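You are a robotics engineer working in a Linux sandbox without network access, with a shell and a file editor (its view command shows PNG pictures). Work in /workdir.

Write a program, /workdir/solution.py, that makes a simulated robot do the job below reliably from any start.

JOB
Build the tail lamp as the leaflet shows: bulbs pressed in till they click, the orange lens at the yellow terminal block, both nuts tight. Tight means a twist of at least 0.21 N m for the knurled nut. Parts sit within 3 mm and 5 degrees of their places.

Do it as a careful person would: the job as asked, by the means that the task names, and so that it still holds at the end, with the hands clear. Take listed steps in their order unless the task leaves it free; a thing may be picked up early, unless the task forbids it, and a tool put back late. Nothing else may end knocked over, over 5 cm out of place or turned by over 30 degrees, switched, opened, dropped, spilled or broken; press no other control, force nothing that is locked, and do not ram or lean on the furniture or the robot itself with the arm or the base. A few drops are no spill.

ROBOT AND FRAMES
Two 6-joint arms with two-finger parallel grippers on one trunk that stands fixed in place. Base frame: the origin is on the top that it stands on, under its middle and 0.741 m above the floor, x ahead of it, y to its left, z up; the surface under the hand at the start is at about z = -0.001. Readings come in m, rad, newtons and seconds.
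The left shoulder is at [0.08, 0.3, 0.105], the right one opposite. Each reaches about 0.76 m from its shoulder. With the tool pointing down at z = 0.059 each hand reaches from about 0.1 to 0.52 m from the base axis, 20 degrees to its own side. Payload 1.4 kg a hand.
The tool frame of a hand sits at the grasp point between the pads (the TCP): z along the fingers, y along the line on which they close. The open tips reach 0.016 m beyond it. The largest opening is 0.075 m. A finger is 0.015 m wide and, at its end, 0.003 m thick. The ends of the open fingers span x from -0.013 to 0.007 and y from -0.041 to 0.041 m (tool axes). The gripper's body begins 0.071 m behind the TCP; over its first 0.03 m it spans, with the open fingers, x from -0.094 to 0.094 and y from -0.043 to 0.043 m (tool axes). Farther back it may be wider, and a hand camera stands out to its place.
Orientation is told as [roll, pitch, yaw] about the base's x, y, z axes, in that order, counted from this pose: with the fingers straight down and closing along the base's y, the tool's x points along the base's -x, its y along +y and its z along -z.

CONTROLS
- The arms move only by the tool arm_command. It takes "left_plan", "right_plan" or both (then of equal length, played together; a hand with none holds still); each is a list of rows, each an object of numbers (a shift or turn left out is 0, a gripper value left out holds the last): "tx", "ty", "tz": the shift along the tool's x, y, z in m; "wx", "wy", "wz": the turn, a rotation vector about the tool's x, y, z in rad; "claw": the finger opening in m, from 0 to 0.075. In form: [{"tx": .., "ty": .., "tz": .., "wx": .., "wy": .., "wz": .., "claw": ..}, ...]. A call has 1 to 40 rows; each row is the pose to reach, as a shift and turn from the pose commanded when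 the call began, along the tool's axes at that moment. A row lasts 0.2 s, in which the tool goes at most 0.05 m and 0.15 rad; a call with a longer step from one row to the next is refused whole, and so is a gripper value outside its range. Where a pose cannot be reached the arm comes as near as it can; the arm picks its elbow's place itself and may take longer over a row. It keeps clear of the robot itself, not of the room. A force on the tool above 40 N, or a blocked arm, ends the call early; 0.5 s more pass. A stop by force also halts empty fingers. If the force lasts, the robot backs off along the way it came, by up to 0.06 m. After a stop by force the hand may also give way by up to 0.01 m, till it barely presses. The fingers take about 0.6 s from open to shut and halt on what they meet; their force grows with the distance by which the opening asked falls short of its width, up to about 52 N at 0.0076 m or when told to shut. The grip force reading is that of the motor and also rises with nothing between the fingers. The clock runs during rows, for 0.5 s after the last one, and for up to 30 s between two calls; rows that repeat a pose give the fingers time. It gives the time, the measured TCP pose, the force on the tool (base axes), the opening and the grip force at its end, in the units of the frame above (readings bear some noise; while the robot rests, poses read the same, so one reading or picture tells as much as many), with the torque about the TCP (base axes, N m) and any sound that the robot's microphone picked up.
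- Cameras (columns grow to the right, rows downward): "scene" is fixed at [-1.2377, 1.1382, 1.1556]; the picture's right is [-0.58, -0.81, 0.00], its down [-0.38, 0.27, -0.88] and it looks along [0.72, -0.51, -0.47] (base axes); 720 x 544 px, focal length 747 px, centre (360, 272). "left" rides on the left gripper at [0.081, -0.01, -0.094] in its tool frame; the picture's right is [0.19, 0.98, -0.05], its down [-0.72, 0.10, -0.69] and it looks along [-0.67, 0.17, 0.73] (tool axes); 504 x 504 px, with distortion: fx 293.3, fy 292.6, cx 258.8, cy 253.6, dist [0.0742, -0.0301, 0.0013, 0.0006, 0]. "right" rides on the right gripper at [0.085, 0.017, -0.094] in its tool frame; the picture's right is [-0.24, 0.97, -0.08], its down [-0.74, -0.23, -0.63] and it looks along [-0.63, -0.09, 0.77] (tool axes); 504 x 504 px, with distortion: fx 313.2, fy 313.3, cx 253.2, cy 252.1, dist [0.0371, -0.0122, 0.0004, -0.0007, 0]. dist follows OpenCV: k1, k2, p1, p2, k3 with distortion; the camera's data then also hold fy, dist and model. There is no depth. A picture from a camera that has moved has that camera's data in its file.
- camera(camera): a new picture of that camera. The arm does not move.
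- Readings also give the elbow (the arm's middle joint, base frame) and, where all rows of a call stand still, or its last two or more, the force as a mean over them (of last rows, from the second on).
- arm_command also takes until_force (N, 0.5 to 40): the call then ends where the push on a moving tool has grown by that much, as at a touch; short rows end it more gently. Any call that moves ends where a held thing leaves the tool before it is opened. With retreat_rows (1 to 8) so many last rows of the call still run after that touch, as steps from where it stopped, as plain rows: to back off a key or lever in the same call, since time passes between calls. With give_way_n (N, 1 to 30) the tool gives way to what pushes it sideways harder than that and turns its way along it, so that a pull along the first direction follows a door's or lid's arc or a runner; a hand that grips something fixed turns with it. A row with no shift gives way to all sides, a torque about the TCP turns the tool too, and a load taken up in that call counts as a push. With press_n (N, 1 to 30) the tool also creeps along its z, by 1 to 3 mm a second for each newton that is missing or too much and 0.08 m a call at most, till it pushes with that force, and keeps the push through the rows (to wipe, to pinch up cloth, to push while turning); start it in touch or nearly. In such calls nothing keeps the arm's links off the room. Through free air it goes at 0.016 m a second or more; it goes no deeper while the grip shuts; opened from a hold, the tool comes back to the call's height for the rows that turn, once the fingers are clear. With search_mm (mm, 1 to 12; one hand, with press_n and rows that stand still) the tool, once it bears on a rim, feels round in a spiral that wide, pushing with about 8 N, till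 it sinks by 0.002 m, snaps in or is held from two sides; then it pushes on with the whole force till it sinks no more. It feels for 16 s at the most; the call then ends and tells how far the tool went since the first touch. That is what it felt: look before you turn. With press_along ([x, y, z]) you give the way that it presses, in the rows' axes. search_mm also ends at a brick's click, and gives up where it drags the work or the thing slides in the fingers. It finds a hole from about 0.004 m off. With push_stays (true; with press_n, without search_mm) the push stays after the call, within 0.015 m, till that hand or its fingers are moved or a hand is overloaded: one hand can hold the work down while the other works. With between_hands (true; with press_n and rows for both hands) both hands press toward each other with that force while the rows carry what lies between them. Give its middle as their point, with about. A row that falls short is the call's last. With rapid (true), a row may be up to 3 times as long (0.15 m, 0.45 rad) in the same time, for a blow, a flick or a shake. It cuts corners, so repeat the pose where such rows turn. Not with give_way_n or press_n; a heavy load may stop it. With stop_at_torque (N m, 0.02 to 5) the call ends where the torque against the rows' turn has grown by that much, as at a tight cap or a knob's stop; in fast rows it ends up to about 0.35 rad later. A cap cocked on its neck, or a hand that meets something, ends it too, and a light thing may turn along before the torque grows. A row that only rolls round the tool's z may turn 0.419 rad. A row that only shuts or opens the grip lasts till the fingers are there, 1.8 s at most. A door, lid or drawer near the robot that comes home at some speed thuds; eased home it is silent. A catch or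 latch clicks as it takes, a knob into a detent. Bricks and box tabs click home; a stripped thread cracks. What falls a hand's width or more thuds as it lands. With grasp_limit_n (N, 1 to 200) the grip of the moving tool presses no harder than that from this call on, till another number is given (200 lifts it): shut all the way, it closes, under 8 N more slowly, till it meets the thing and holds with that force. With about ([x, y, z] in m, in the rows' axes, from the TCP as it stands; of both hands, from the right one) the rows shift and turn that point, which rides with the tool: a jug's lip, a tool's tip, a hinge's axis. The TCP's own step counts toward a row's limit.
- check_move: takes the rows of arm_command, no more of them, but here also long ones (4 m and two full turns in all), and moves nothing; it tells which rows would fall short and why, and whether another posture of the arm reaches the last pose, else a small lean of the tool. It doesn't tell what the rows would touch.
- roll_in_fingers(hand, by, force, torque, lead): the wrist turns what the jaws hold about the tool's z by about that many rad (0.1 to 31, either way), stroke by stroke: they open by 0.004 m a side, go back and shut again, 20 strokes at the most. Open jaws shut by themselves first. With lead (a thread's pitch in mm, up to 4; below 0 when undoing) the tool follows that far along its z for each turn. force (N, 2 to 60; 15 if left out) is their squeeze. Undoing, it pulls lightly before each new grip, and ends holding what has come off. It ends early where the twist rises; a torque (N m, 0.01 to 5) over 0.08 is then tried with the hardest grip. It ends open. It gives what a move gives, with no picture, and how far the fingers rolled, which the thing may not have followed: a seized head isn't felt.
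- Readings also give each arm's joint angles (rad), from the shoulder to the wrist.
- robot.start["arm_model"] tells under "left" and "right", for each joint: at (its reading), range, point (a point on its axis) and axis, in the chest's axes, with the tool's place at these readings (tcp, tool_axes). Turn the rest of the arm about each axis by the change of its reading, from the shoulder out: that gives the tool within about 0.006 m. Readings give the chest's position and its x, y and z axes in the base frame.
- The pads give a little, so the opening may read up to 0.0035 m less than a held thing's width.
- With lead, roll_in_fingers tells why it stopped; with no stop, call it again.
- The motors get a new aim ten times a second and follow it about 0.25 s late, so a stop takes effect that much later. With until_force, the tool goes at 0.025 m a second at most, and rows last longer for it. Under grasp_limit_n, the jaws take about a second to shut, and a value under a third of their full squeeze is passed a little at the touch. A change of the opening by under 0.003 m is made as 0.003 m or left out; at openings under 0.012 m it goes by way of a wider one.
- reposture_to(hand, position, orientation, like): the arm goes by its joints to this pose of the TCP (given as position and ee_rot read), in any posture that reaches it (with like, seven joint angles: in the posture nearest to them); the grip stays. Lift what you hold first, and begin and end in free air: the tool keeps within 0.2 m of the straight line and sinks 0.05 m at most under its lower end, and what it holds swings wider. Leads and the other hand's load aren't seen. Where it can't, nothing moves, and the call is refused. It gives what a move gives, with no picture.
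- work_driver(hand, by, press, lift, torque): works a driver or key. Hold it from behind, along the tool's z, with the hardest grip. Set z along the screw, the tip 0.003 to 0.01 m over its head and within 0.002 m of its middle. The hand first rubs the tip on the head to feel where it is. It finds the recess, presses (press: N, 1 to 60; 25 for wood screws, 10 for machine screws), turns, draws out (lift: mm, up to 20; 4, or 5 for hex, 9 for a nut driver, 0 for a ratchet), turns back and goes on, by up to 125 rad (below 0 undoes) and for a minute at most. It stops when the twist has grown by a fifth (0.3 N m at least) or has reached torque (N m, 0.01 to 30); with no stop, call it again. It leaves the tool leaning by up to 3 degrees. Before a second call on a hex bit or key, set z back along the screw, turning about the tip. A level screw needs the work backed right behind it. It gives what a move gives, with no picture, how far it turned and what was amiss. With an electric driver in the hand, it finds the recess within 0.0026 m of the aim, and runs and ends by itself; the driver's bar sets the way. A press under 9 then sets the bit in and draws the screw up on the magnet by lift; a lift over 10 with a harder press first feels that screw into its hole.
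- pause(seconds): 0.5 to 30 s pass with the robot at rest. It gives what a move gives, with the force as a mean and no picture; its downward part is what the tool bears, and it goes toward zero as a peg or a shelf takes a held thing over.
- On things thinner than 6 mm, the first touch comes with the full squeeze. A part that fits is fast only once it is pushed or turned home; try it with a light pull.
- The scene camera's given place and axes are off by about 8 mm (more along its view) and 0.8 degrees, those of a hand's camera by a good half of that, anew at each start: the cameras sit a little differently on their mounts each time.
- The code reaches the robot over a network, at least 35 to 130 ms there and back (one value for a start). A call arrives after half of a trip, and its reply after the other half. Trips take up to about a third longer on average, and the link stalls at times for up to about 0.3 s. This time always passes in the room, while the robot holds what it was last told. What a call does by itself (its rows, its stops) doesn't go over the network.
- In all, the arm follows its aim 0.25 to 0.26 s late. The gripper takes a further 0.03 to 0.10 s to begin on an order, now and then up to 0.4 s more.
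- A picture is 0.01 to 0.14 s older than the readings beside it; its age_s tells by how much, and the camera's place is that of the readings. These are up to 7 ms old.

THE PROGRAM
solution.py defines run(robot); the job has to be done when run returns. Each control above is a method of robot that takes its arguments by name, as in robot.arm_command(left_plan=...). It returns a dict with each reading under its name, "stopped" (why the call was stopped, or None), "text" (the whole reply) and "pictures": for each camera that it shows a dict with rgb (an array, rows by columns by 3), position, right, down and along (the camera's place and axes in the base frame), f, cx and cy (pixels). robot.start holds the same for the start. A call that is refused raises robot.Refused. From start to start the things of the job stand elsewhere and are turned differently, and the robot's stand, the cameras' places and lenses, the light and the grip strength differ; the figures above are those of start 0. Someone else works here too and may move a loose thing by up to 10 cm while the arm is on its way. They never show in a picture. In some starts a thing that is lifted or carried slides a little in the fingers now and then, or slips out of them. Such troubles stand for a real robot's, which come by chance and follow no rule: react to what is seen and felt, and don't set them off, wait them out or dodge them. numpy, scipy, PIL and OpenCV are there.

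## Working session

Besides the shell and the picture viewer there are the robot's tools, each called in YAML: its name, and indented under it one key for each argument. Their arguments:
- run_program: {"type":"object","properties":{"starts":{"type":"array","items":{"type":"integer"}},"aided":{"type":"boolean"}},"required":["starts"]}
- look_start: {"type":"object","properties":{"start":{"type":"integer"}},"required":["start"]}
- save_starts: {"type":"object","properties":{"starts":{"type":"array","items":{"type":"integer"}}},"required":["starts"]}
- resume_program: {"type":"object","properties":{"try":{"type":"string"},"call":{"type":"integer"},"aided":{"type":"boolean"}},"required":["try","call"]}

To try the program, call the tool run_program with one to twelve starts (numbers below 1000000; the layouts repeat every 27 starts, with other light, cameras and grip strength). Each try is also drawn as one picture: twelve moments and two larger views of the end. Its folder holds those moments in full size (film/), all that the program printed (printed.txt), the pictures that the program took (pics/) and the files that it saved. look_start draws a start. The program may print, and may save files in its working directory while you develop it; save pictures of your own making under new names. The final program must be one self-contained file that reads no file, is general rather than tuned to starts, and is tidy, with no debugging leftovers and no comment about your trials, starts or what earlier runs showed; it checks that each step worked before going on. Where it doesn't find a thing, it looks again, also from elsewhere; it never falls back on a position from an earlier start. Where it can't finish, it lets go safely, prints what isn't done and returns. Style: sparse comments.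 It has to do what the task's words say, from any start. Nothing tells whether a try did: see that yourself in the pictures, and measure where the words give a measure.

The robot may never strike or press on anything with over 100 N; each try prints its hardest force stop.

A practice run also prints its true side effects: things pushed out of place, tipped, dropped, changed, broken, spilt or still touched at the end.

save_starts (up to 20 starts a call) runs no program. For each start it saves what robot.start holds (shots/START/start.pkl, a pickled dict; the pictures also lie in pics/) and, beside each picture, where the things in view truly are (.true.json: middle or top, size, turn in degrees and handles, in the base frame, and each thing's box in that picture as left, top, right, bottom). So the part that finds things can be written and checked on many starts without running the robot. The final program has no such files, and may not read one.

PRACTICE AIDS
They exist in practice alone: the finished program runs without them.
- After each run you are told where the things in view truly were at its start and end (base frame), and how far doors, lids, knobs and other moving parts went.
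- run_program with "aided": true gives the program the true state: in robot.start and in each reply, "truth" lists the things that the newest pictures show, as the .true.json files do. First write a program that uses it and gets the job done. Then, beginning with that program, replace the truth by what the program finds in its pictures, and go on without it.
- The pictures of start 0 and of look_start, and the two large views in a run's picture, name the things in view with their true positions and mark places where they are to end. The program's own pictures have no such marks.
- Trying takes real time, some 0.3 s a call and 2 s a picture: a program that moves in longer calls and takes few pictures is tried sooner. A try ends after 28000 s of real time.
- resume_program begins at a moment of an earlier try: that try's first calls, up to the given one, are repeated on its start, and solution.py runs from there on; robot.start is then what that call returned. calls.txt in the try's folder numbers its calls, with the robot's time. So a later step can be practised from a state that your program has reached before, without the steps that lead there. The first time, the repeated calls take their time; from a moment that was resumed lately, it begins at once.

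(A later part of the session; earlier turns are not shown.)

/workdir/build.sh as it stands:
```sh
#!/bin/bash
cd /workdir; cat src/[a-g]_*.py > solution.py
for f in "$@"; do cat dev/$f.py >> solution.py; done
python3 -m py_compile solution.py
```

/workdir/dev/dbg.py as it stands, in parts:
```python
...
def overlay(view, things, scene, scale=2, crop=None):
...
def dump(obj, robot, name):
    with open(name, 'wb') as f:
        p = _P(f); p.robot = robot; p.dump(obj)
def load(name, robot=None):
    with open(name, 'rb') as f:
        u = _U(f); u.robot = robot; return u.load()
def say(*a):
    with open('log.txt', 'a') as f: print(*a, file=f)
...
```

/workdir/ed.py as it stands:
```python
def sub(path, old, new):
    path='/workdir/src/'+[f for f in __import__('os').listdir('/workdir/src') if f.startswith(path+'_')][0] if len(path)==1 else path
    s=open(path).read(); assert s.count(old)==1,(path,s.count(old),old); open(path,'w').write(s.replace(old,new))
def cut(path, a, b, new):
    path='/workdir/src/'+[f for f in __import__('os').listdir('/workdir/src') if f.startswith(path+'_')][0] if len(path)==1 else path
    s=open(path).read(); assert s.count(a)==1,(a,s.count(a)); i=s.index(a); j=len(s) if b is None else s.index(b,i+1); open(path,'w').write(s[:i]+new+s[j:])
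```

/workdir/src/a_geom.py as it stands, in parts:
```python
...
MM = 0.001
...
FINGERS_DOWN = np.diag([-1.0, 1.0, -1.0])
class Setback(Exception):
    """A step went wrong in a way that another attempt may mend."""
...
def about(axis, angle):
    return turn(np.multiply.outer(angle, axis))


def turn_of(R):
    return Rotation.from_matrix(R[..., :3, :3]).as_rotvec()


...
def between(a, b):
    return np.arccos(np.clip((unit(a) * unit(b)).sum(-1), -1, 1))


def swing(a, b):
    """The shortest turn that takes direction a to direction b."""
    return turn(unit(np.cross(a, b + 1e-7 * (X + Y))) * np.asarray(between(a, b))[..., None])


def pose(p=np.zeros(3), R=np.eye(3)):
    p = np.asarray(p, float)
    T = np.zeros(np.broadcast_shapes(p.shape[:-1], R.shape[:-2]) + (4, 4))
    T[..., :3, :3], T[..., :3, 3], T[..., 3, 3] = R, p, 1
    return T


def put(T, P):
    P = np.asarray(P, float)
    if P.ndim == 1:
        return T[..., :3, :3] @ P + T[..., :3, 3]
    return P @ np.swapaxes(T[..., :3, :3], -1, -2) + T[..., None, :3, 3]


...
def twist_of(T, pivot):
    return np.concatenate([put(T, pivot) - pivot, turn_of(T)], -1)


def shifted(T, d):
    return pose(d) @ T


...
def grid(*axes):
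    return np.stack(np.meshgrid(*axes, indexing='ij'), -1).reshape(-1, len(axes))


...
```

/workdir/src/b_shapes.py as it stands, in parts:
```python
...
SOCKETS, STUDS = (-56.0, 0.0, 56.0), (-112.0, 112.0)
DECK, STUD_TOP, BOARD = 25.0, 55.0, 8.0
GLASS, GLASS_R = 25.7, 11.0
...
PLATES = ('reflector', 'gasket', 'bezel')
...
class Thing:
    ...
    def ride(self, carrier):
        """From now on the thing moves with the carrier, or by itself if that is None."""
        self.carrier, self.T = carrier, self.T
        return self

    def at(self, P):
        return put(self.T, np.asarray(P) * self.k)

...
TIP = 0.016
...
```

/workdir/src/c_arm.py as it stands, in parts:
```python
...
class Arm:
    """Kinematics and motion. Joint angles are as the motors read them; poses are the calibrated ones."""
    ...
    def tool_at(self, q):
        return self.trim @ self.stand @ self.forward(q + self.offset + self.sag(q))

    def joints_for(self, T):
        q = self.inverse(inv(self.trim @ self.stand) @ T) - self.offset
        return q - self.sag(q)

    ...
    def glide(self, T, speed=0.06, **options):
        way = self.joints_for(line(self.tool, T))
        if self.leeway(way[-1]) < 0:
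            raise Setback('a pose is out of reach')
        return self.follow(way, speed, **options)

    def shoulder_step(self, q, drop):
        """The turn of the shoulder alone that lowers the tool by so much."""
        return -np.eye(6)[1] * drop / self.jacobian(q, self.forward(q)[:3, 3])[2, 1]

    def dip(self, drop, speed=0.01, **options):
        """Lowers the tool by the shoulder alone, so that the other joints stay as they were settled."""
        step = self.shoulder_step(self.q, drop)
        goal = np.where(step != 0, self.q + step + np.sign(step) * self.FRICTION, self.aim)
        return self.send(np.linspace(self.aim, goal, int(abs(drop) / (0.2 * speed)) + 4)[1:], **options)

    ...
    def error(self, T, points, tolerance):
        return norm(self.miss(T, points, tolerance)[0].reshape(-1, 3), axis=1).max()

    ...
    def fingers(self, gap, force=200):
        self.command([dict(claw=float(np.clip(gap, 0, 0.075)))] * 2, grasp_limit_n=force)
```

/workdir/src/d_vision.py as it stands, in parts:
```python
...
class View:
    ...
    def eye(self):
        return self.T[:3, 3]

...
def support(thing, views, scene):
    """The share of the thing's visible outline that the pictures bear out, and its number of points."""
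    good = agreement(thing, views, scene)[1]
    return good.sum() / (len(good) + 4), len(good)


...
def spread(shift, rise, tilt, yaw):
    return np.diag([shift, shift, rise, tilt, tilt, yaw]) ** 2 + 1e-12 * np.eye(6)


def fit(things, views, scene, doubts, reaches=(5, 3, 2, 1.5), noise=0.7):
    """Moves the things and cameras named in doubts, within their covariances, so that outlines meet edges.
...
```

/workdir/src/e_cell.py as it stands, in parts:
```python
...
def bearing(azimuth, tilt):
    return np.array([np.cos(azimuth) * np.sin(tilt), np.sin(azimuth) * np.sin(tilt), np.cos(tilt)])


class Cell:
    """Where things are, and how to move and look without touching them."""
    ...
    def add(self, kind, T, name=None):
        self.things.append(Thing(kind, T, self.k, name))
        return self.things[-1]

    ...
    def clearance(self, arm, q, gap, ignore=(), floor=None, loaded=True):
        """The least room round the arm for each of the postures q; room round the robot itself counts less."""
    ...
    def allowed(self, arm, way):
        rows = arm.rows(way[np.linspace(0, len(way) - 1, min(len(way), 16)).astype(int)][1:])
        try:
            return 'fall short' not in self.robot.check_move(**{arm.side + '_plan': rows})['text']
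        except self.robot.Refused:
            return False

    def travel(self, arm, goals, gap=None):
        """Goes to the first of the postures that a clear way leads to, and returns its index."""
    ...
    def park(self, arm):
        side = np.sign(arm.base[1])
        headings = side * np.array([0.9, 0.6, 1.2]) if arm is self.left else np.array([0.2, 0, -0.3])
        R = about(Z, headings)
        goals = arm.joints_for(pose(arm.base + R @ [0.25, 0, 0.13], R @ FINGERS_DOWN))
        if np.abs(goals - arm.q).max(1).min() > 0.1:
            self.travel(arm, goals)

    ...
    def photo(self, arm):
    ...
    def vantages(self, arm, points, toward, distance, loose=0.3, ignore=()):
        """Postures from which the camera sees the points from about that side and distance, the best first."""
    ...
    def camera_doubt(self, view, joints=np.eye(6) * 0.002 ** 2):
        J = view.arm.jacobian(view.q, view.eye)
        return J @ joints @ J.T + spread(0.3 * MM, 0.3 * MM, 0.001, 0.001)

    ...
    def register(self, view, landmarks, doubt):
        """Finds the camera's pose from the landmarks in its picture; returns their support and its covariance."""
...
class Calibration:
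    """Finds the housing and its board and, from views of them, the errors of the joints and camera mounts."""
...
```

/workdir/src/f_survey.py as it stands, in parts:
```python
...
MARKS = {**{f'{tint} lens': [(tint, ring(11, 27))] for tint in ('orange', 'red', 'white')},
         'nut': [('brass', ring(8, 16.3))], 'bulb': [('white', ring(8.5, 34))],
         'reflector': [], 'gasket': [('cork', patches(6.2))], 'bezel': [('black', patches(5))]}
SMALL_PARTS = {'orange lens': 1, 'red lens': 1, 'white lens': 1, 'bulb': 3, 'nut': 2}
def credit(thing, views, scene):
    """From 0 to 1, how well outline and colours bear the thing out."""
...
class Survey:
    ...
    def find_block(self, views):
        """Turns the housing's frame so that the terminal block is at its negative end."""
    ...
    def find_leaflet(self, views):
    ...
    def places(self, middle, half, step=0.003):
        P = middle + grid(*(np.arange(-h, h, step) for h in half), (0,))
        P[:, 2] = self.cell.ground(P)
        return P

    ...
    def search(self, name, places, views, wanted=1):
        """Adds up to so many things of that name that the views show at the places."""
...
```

```bash
cd /workdir && python3 - <<'EOF'
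from ed import sub,cut
sub('e','''        best = (-np.inf, None)
''','''        best, refusals = (-0.008, None), 0
''')
sub('e','''            if spare > max(best[0], -0.008) and self.allowed(arm, way):
                best = (spare, way)
                if spare >= 0:
                    break
''','''            if spare > best[0]:
                if self.allowed(arm, way):
                    best = (spare, way)
                else:
                    refusals += 1
            if best[0] >= 0 or refusals > 3:
                break
''')
cut('e',"    def anchor(self, views):","    def register(",'''    @property
    def lamp(self):
        return [thing for thing in self.things if self.housing in (thing, thing.carrier)]

    def anchor(self, views, loose={}):
        """Fits the cameras, the lamp and the loose things, which are given with their doubts, to the pictures."""
        doubts = {view: self.camera_doubt(view) for view in views}
        doubts.update({self.housing: spread(0.001, 0, 0, 0.006), **loose})
        fit(list(dict.fromkeys([self.board, *self.lamp, *loose])), views, self.things, doubts, (4, 3, 2, 1.5))

''')
sub('f','''    def glance(self''','''    def run(self, views):
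        cell = self.cell
        self.find_block(views)
        self.find_leaflet([view for view in views if view.arm is cell.right])
        cell.add('holders', cell.board.T)
        self.find_plates(PLATES, cell.board.at([505, 10, 10]))
        cell.park(cell.right)
        views = [view for view in views if view.arm is cell.left]
        views += [self.glance(cell.left, cell.board.at([x, y, 10]))
                  for x, y in ((130, 80), (-30, 110), (-160, 110), (-190, -40))]
        for name, count in SMALL_PARTS.items():
            self.search(name, self.places(cell.board.at([0, 30, 0]), (0.2, 0.28)), views, count)
        cell.floor = cell.board.T[2, 3] + 0.04

    def find_plates(self, names, middle):
        cell, missing = self.cell, list(names)
        for azimuth, x, y in ((3.1, 0, 0), (-1.5, 0.04, 0), (1.5, -0.04, 0), (0, 0.08, 0.05), (3.1, 0, -0.08),
                              (-1.5, 0, 0.1), (3.1, 0.12, 0), (1.5, -0.08, 0)):
            view = self.glance(cell.right, middle + [x, y, 0], bearing(azimuth, 0.3), 0.3, 0.12)
            missing = [name for name in missing if not self.search(name, self.places(middle, (0.18, 0.12)), [view])]
            if not missing:
                break

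    def glance(self''')
EOF
cat > src/g_job.py <<'EOF'
# ---------------------------------------------------------------- handling the parts

HOVER = 0.04
PAD = np.array([0, 0, 0.0115])
WIDTH = {'lens': 41, 'bulb': 22, 'nut': 26, **dict.fromkeys(PLATES, 56)}
SQUEEZE = {'lens': 20, 'bulb': 20, 'nut': 20, **dict.fromkeys(PLATES, 35)}
FINGERTIPS_AT = {'lens': 11, 'nut': 4, **dict.fromkeys(PLATES, -3.5)}
ROUGH, FINE = (1.2 * MM, 1 * MM, 0.04), (0.3 * MM, 1 * MM, 0.03)


def grips(kind, k):
    """The ways to hold a part, as its poses in the tool's frame, and how awkward each is."""
    tilts = np.radians(np.arange(-70, 71, 5) if kind == 'bulb' else np.arange(-35, 36, 5))
    tilt, offset = grid(tilts, (0, 20, 40, 55, 70, 85) if kind in PLATES else (0,)).T
    overhang = (TIP - PAD[2]) * np.cos(tilt) + np.maximum(-0.007 * np.sin(-tilt), -0.004 * np.sin(tilt))
    height = GLASS * k if kind == 'bulb' else FINGERTIPS_AT[kind] * k + overhang
    held_at = np.outer(offset * k, -X) + np.outer(height, Z)
    return pose(PAD, about(Y, tilt) @ FINGERS_DOWN) @ pose(-held_at), (tilt / 0.5) ** 2 + (offset / 60) ** 2


class Handler:
    def __init__(self, cell):
        self.cell = cell

    def postures(self, arm, thing, T, ways, lift=HOVER):
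        """For each way to hold a part that is at T: the cost of its best turn about its own axis, that pose,
        and the room beside the fingers."""
        cell, gap = self.cell, WIDTH[thing.kind] * thing.k + 0.006
        spins = np.arange(0, 6.28, np.pi if thing.kind in PLATES else np.pi / 12)
        if thing.kind not in PLATES:
            T = pose(T[:3, 3], swing(Z, T[:3, 2]) @ about(Z, np.arctan2(T[1, 2], T[0, 2])))
        poses = T @ pose(R=about(Z, spins))
        tools = (poses @ inv(ways)[:, None]).reshape(-1, 4, 4)
        q, above = arm.joints_for(tools), arm.joints_for(shifted(tools, lift * Z))
        leeway = np.minimum(arm.leeway(q), arm.leeway(above))
        cost, room, ok = np.full(len(q), np.inf), np.zeros(len(q)), np.flatnonzero(leeway > 0.04)
        for posture in (q, above):
            ok = ok[cell.clearance(arm, posture[ok], gap, [thing], cell.table, False) > 0] if len(ok) else ok
        if len(ok):
            beneath = [cell.board] + [part for part in cell.lamp if part.reach > 0.1]
            room[ok] = cell.clearance(arm, q[ok], gap, [thing] + beneath, -1, False)
            cost[ok] = (5 * np.exp(-room / 0.004) + 4 * np.exp(-leeway / 0.15) + 0.1 * q[:, 5] ** 2
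                        + (between(tools[:, :3, 2], -Z) / 0.5) ** 2 + (tools[:, 2, 1] / 0.2) ** 2)[ok]
        cost, room = cost.reshape(len(ways), -1), room.reshape(len(ways), -1)
        best = cost.argmin(1)
        return cost.min(1), poses[best], room[np.arange(len(ways)), best]

    def pick(self, arm, thing, goal):
        """Takes the thing up in a grip with which it can be brought to the goal."""
        cell, width = self.cell, WIDTH[thing.kind] * thing.k
        ways, awkward = grips(thing.kind, thing.k)
        cost, poses, room = self.postures(arm, thing, thing.T, ways)
        cost += awkward + self.postures(arm, thing, goal, ways)[0]
        best = cost.argmin()
        if np.isinf(cost[best]):
            raise Setback(f'there is no way to grip the {thing.name}')
        thing.T, way = poses[best], inv(ways[best])
        gap = min(width + np.clip(room[best] + 0.003, 0.005, 0.016), 0.075)
        cell.travel(arm, arm.joints_for(shifted(thing.T @ way, HOVER * Z)), gap)
        view = cell.photo(arm)
        track(thing, [view], cell.things, spread(0.002, 0.001 + 0.002 * (thing.kind in PLATES), 0.03, 0.03), draws=400, count=1)
        if credit(thing, [view], cell.things) < 0.5:
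            cell.things.remove(thing)
            raise Setback(f'the {thing.name} is no longer where it was seen')
        tool = thing.T @ way
        arm.glide(shifted(tool, 0.02 * Z))
        arm.settle(shifted(tool, 0.02 * Z), [PAD], (1.5 * MM, 4 * MM, 0.05), 4)
        arm.glide(shifted(tool, 0.001 * Z), 0.03)
        arm.settle(tool, [PAD], ROUGH, 5)
        if arm.error(tool, [PAD], ROUGH) > 2.5:
            raise Setback(f'the fingers met something at the {thing.name}')
        arm.fingers(0, SQUEEZE[thing.kind])
        if abs(arm.gap + 0.001 - width) > 0.004:
            raise Setback(f'the fingers missed the {thing.name}')
        arm.held, arm.grip = thing, inv(arm.tool) @ thing.T
        arm.grip[1, 3] -= put(arm.grip @ way, PAD)[1]
        arm.glide(shifted(arm.tool, HOVER * Z), 0.04)
        self.check_hold(arm, [cell.photo(arm)])

    def hold_doubt(self, arm):
        lean = 0.08 if arm.held.kind == 'bulb' else 0.02
        A = np.kron(np.eye(2), arm.tool[:3, :3])
        A[:3, 3:] = np.cross(arm.tool[:3, :3].T, arm.held.pivot - put(arm.tool, PAD)).T
        return A @ np.diag([0.0015, 0.0006, 0.0015, lean, 0.06, lean]) ** 2 @ A.T

    def check_hold(self, arm, views):
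        thing, scene = arm.held, self.cell.things
        if arm.gap > WIDTH[thing.kind] * thing.k - 0.008:
            for widen in (1, 9):
                track(thing, views, scene, widen * self.hold_doubt(arm), draws=200 * widen, count=2)
                if support(thing, views, scene)[0] > 0.55:
                    arm.grip = inv(views[0].T @ inv(arm.mount)) @ thing.T
                    return
        raise Setback(f'the {thing.name} has slipped')

    def observe(self, arm):
        """Finds the lamp, the hand and what it holds from both cameras."""
        cell, thing = self.cell, arm.held
        views = [cell.photo(arm), cell.photo(cell.other(arm))]
        thing.ride(views[0])
        try:
            cell.anchor(views)
            self.check_hold(arm, views)
            cell.anchor(views, {thing: self.hold_doubt(arm)})
        finally:
            thing.ride(None)
        arm.trim = views[0].T @ inv(arm.tool @ arm.mount) @ arm.trim
        arm.grip = inv(arm.tool) @ thing.T
        return views

    def watch(self, arm, points):
        """Brings the other hand's camera to where it sees the points past this hand."""
        cell, other = self.cell, self.cell.other(arm)
        azimuth = np.arctan2(*(other.base - np.mean(points, 0))[1::-1])
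        cell.travel(other, cell.vantages(other, points, bearing(azimuth, 0.9), 0.18, ignore=cell.things), 0.075)

    def align(self, arm, entry, guides, tolerance=FINE):
        """Brings the held part just above its entry, a pose in the housing's frame."""
        cell = self.cell
        for attempt in range(6):
            self.observe(arm)
            q = arm.joints_for(cell.housing.T @ entry @ inv(arm.grip))
            target, points = arm.tool_at(q + arm.shoulder_step(q, -0.003)), put(arm.grip, guides * cell.k)
            if attempt and arm.error(target, points, tolerance) < 1.3:
                return
            if norm(target[:3, 3] - arm.tool[:3, 3]) > 0.005:
                arm.glide(shifted(target, 0.002 * Z), 0.03)
            arm.settle(target, points, tolerance)

    def bring(self, arm, entry, guides):
        """Carries the held part over its entry, and returns that as it is best turned."""
        cell, thing = self.cell, arm.held
        cost, poses, _ = self.postures(arm, thing, cell.housing.T @ entry, arm.grip[None], 0.02)
        if np.isinf(cost[0]):
            raise Setback(f'the {thing.name} cannot be set in as it is held')
        cell.travel(arm, arm.joints_for(shifted(poses[0] @ inv(arm.grip), 0.018 * Z)))
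        self.watch(arm, put(poses[0], guides * cell.k))
        return inv(cell.housing.T) @ poses[0]


EOF
cat > dev/hooks.py <<'EOF'
class Spy:
    def __init__(self, robot, n=0):
        self.r, self.n, self.start, self.Refused, self.log, self.truth = robot, n, robot.start, robot.Refused, [], {}
    def __getattr__(self, name):
        f = getattr(self.r, name)
        def call(**k):
            self.n += 1
            r = f(**k)
            for t in r.get('truth', []): self.truth[t['name']] = t
            if name == 'check_move':
                if 'fall short' in r['text']: say(self.n, 'CHECK', r['text'][:260])
            elif name != 'camera':
                self.log.append((self.n, name, k, {a: b for a, b in r.items() if a not in ('pictures', 'truth')}))
                odd = {a: b for a, b in r.items() if not a.startswith(('left_', 'right_', 'chest', 'time', 'text', 'pictures', 'truth')) and b}
                if odd: say(self.n, name, odd)
            return r
        return call
SHOT = [0]
def snap(cell, views, things, tag, point=None, scale=2):
    ims = [overlay(v, things, cell.things, scale, None if point is None else (point, 800)) for v in views]
    SHOT[0] += 1; cv2.imwrite(f'o{cell.robot.n:04d}_{tag.replace(" ", "_")}.jpg', np.hstack(ims))
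def rel(cell, t):
    M = inv(cell.housing.T) @ t.T
    return f'{M[:3, 3] / cell.k} ax {np.degrees(M[:2, 2])} yaw {np.degrees(np.arctan2(M[1, 0], M[0, 0])):.2f}'
def _wrap(cls, name, after):
    f = getattr(cls, name)
    def g(self, *a, **k):
        r = f(self, *a, **k); after(self, r, *a, **k); return r
    setattr(cls, name, g)
def _obs(self, views, arm):
    c, t = self.cell, arm.held
    say(c.robot.n, 'observe', t.name, rel(c, t), 'sup', np.array([support(x, [v], c.things) for x in (t, c.housing) for v in views]).ravel(), 'trim', twist_of(arm.trim, arm.tool[:3, 3]) * 1e3, 'grip', arm.grip[:3, 3] * 1e3, np.degrees(turn_of(arm.grip[:3, :3] @ FINGERS_DOWN)), 'H', c.housing.T[:2, 3] * 1e3)
    snap(c, views, c.lamp + [t], 'obs_' + t.name, *((None, 2) if t.kind in PLATES else (t.T[:3, 3], 3)))
_wrap(Handler, 'observe', _obs)
_settle = Arm.settle
def settle(self, T, points, tol, *a, **k):
    n, e = self.robot.n, self.error(T, points, tol); r = _settle(self, T, points, tol, *a, **k)
    say(self.robot.n, '  settle', self.side, f'{e:.1f} -> {self.error(T, points, tol):.1f} in', self.robot.n - n, ((put(T, points) - put(self.tool, points)) * 1e3).ravel()); return r
Arm.settle = settle
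_track = track
def track(thing, views, scene, doubt, **k):
    T = thing.T; r = _track(thing, views, scene, doubt, **k)
    caller = sys._getframe(1).f_code.co_name
    if caller != 'examine':
        say('  track', caller, thing.name, f'{r:.2f} credit {credit(thing, views, scene) if thing.name in MARKS else 0:.2f}', twist_of(thing.T @ inv(T), thing.pivot) * 1e3)
        if len(views) == 1 or caller != 'check_hold': snap(CELL[0], views, [thing], caller + '_' + thing.name)
    return r
CELL = [None]
def save(cell, tag, *more):
    dump((cell, cell.robot.n, cell.robot.start, more), cell.robot, f'ck_{tag}.pkl'); say('CHECKPOINT', tag, cell.robot.n)
def restore(robot, run, tag):
    spy = Spy(robot)
    cell, spy.n, spy.start, more = load(f'/workdir/runs/{run}_start{os.getcwd().split("start")[-1].split("_")[0]}/ck_{tag}.pkl', spy)
    CELL[0] = cell
    return (cell, *more)
def begin(robot):
    cell = CELL[0] = Cell(Spy(robot)); cal = Calibration(cell); cal.run()
    Survey(cell).run([v for v, *_ in cal.sightings])
    say([t.name for t in cell.things]); save(cell, 'survey')
    return cell
EOF
cat > dev/r_p1.py <<'EOF'
def run(robot):
    cell = begin(robot); H = Handler(cell); arm = cell.right; k = cell.k
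    try:
        cell.park(cell.left)
        t = [t for t in cell.things if t.name == 'reflector'][0]
        entry = pose(STUD_TOP * k * Z); guides = np.outer(STUDS, X)
        H.pick(arm, t, cell.housing.T @ pose(31 * k * Z)); say('gap', arm.gap); save(cell, 'picked')
        entry = H.bring(arm, entry, guides)
        H.align(arm, entry, guides); save(cell, 'aligned', entry)
        arm.dip(0.008); H.observe(arm); save(cell, 'dipped', entry)
    except Exception: traceback.print_exc()
    pickle.dump(cell.robot.log, open('calls.pkl', 'wb'))
EOF
./build.sh dbg hooks r_p1
```

```text
(no output)
```

run_program:
  starts: [0,5,7,12]
  aided: true

```text
start 0: the program ran to its end; ended at 146 s after 103 calls; force stops 0; side effects: tl reflector is still touched; picture: runs/015_start0/film.png
truly, at the start (base frame, m): lamp housing middle [0.231, 0.126, 0.036], turned -94.0 degrees; reflector plate middle [0.201, -0.305, 0.018], turned -94.0 degrees; cork gasket middle [0.28, -0.315, 0.019], turned 88.0 degrees; lamp bezel middle [0.356, -0.3, 0.017], turned 86.0 degrees; orange lens middle [0.421, 0.2, 0.022], turned 96.0 degrees; red lens middle [0.33, 0.12, 0.022], turned -94.0 degrees; white lens middle [0.358, 0.045, 0.022], turned 167.0 degrees; push-in bulb middle [0.263, 0.311, 0.026], turned -37.0 degrees; push-in bulb middle [0.32, 0.307, 0.026], turned -68.0 degrees; push-in bulb middle [0.424, 0.324, 0.018], turned 144.0 degrees; knurled nut middle [0.298, 0.392, 0.016], turned 63.0 degrees; knurled nut middle [0.426, 0.388, 0.016], turned 52.0 degrees; lamp board middle [0.311, 0.193, 0.008], turned -94.0 degrees; plate board middle [0.274, -0.311, 0.008], turned -94.0 degrees; tail lamp leaflet middle [0.594, 0.015, 0.132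], turned -94.0 degrees
truly, at the end (base frame, m): lamp housing middle [0.231, 0.126, 0.036], turned -94.0 degrees; reflector plate middle [0.199, -0.305, 0.058], turned -94.0 degrees; cork gasket middle [0.28, -0.315, 0.019], turned 88.0 degrees; lamp bezel middle [0.356, -0.3, 0.017], turned 86.0 degrees; orange lens middle [0.421, 0.2, 0.022], turned 96.0 degrees; red lens middle [0.33, 0.12, 0.022], turned -94.0 degrees; white lens middle [0.358, 0.045, 0.022], turned 167.0 degrees; push-in bulb middle [0.263, 0.311, 0.026], turned -37.0 degrees; push-in bulb middle [0.32, 0.307, 0.026], turned -68.0 degrees; push-in bulb middle [0.424, 0.324, 0.018], turned 144.0 degrees; knurled nut middle [0.298, 0.392, 0.016], turned 63.0 degrees; knurled nut middle [0.426, 0.388, 0.016], turned 52.0 degrees; plate board middle [0.274, -0.311, 0.008], turned -94.0 degrees; lamp board middle [0.311, 0.193, 0.008], turned -94.0 degrees; red petrol pump middle [0.171, -0.277, -0.34], turned -94.0 degrees; yellow petrol pump middle [0.167, -0.329, -0.34], turned -94.0 degrees
Traceback (most recent call last):
  File "solution.py", line 1663, in run
    entry = H.bring(arm, entry, guides)
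  File "solution.py", line 1551, in bring
    cell.travel(arm, arm.joints_for(shifted(poses[0] @ inv(arm.grip), 0.018 * Z)))
    ~~~~~~~~~~~^^^^^^^^^^^^^^^^^^^^^^^^^^^^^^^^^^^^^^^^^^^^^^^^^^^^^^^^^^^^^^^^^^^
  File "solution.py", line 993, in travel
    raise Setback(f'the {arm.side} arm has no clear way')
<run_path>.Setback: the right arm has no clear way

start 5: the program ran to its end; ended at 224 s after 189 calls; force stops 0; side effects: tl reflector is still touched; picture: runs/015_start5/film.png
truly, at the start (base frame, m): lamp housing middle [0.282, 0.136, 0.035], turned -95.0 degrees; reflector plate middle [0.244, -0.298, 0.019], turned -95.0 degrees; cork gasket middle [0.318, -0.302, 0.02], turned 87.0 degrees; lamp bezel middle [0.392, -0.312, 0.018], turned 85.0 degrees; red lens middle [0.477, 0.256, 0.022], turned -10.0 degrees; white lens middle [0.396, 0.111, 0.022], turned 103.0 degrees; push-in bulb middle [0.317, 0.313, 0.026], turned 53.0 degrees; push-in bulb middle [0.35, 0.325, 0.018], turned -150.0 degrees; push-in bulb middle [0.548, 0.349, 0.01], turned -128.0 degrees; knurled nut middle [0.322, 0.423, 0.009], turned 39.0 degrees; knurled nut middle [0.436, 0.388, 0.016], turned -129.0 degrees; plate board middle [0.313, -0.304, 0.008], turned -95.0 degrees; lamp board middle [0.361, 0.199, 0.008], turned -95.0 degrees; tail lamp leaflet middle [0.631, -0.063, 0.133], turned -96.0 degrees
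truly, at the end (base frame, m): lamp housing middle [0.282, 0.136, 0.035], turned -95.0 degrees; reflector plate middle [0.287, 0.135, 0.065], turned -95.0 degrees; cork gasket middle [0.318, -0.302, 0.02], turned 87.0 degrees; lamp bezel middle [0.392, -0.312, 0.018], turned 85.0 degrees; orange lens middle [0.388, 0.03, 0.022], turned 129.0 degrees; red lens middle [0.477, 0.256, 0.022], turned -10.0 degrees; white lens middle [0.396, 0.111, 0.022], turned 103.0 degrees; push-in bulb middle [0.317, 0.313, 0.026], turned 53.0 degrees; push-in bulb middle [0.35, 0.325, 0.018], turned -150.0 degrees; push-in bulb middle [0.548, 0.349, 0.01], turned -128.0 degrees; knurled nut middle [0.322, 0.423, 0.009], turned 39.0 degrees; knurled nut middle [0.436, 0.388, 0.016], turned -129.0 degrees; lamp board middle [0.361, 0.199, 0.008], turned -95.0 degrees; tail lamp leaflet middle [0.631, -0.063, 0.133], turned -96.0 degrees; plate board middle [0.313, -0.304, 0.008], turned -95.0 degrees

start 7: the program ran to its end; ended at 231 s after 189 calls; force stops 0; side effects: tl reflector is still touched; picture: runs/015_start7/film.png
truly, at the start (base frame, m): lamp housing middle [0.25, 0.168, 0.026], turned -91.0 degrees; reflector plate middle [0.234, -0.27, 0.012], turned -91.0 degrees; cork gasket middle [0.316, -0.272, 0.013], turned 89.0 degrees; lamp bezel middle [0.399, -0.273, 0.011], turned -90.0 degrees; orange lens middle [0.335, 0.045, 0.013], turned 32.0 degrees; red lens middle [0.456, 0.286, 0.01], turned -131.0 degrees; white lens middle [0.343, 0.171, 0.013], turned 56.0 degrees; push-in bulb middle [0.322, 0.337, 0.017], turned 26.0 degrees; push-in bulb middle [0.36, 0.302, 0.01], turned -25.0 degrees; knurled nut middle [0.403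, 0.439, 0.001], turned 44.0 degrees; lamp board middle [0.32, 0.233, 0.001], turned -91.0 degrees; plate board middle [0.311, -0.272, 0.001], turned -91.0 degrees; tail lamp leaflet middle [0.611, 0.089, 0.125], turned -91.0 degrees
truly, at the end (base frame, m): lamp housing middle [0.25, 0.168, 0.026], turned -91.0 degrees; reflector plate middle [0.255, 0.17, 0.057], turned -92.0 degrees; cork gasket middle [0.316, -0.272, 0.013], turned 89.0 degrees; lamp bezel middle [0.399, -0.273, 0.011], turned -90.0 degrees; orange lens middle [0.335, 0.045, 0.013], turned 32.0 degrees; red lens middle [0.456, 0.286, 0.01], turned -131.0 degrees; white lens middle [0.343, 0.171, 0.013], turned 56.0 degrees; push-in bulb middle [0.322, 0.337, 0.017], turned 26.0 degrees; push-in bulb middle [0.358, 0.297, 0.01], turned -91.0 degrees; knurled nut middle [0.224, 0.408, 0.008], turned -65.0 degrees; knurled nut middle [0.403, 0.439, 0.001], turned 44.0 degrees; lamp board middle [0.32, 0.233, 0.001], turned -91.0 degrees; tail lamp leaflet middle [0.611, 0.089, 0.125], turned -91.0 degrees; plate board middle [0.311, -0.272, 0.001], turned -91.0 degrees

start 12: the program ran to its end; ended at 175 s after 124 calls; force stops 0; side effects: tl reflector is still touched; picture: runs/015_start12/film.png
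truly, at the start (base frame, m): lamp housing middle [0.251, 0.252, 0.029], turned -86.0 degrees; reflector plate middle [0.276, -0.179, 0.012], turned -86.0 degrees; cork gasket middle [0.36, -0.172, 0.013], turned 95.0 degrees; lamp bezel middle [0.442, -0.169, 0.01], turned 94.0 degrees; orange lens middle [0.392, 0.339, 0.015], turned -142.0 degrees; red lens middle [0.366, 0.238, 0.015], turned 126.0 degrees; white lens middle [0.382, 0.159, 0.015], turned 158.0 degrees; push-in bulb middle [0.327, 0.404, 0.011], turned 24.0 degrees; push-in bulb middle [0.437, 0.44, 0.011], turned 122.0 degrees; lamp board middle [0.323, 0.33, 0.001], turned -86.0 degrees; plate board middle [0.354, -0.174, 0.001], turned -86.0 degrees; tail lamp leaflet middle [0.619, 0.156, 0.124], turned -84.0 degrees; pickup board middle [0.354, 0.093, -0.245], turned -85.0 degrees
truly, at the end (base frame, m): lamp housing middle [0.251, 0.252, 0.029], turned -86.0 degrees; reflector plate middle [0.26, 0.253, 0.062], turned -86.0 degrees; cork gasket middle [0.36, -0.172, 0.013], turned 95.0 degrees; lamp bezel middle [0.442, -0.169, 0.01], turned 94.0 degrees; orange lens middle [0.392, 0.339, 0.015], turned -142.0 degrees; red lens middle [0.366, 0.238, 0.015], turned 126.0 degrees; white lens middle [0.382, 0.159, 0.015], turned 158.0 degrees; push-in bulb middle [0.326, 0.406, 0.01], turned 78.0 degrees; push-in bulb middle [0.434, 0.439, 0.01], turned 176.0 degrees; knurled nut middle [0.267, 0.512, 0.009], turned 117.0 degrees; knurled nut middle [0.342, 0.497, 0.009], turned -96.0 degrees; lamp board middle [0.323, 0.33, 0.001], turned -86.0 degrees; pickup board middle [0.354, 0.093, -0.245], turned -85.0 degrees; tail lamp leaflet middle [0.619, 0.156, 0.124], turned -84.0 degrees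; plate board middle [0.354, -0.174, 0.001], turned -86.0 degrees; roof sign middle [0.215, 0.174, -0.361], turned -85.0 degrees
Traceback (most recent call last):
  File "solution.py", line 1664, in run
    H.align(arm, entry, guides); save(cell, 'aligned', entry)
    ~~~~~~~^^^^^^^^^^^^^^^^^^^^
  File "solution.py", line 1536, in align
    self.observe(arm)
    ~~~~~~~~~~~~^^^^^
  File "solution.py", line 1623, in g
    r = f(self, *a, **k); after(self, r, *a, **k); return r
  File "solution.py", line 1518, in observe
    self.check_hold(arm, views)
    ~~~~~~~~~~~~~~~^^^^^^^^^^^^
  File "solution.py", line 1509, in check_hold
    raise Setback(f'the {thing.name} has slipped')
<run_path>.Setback: the reflector has slipped
```

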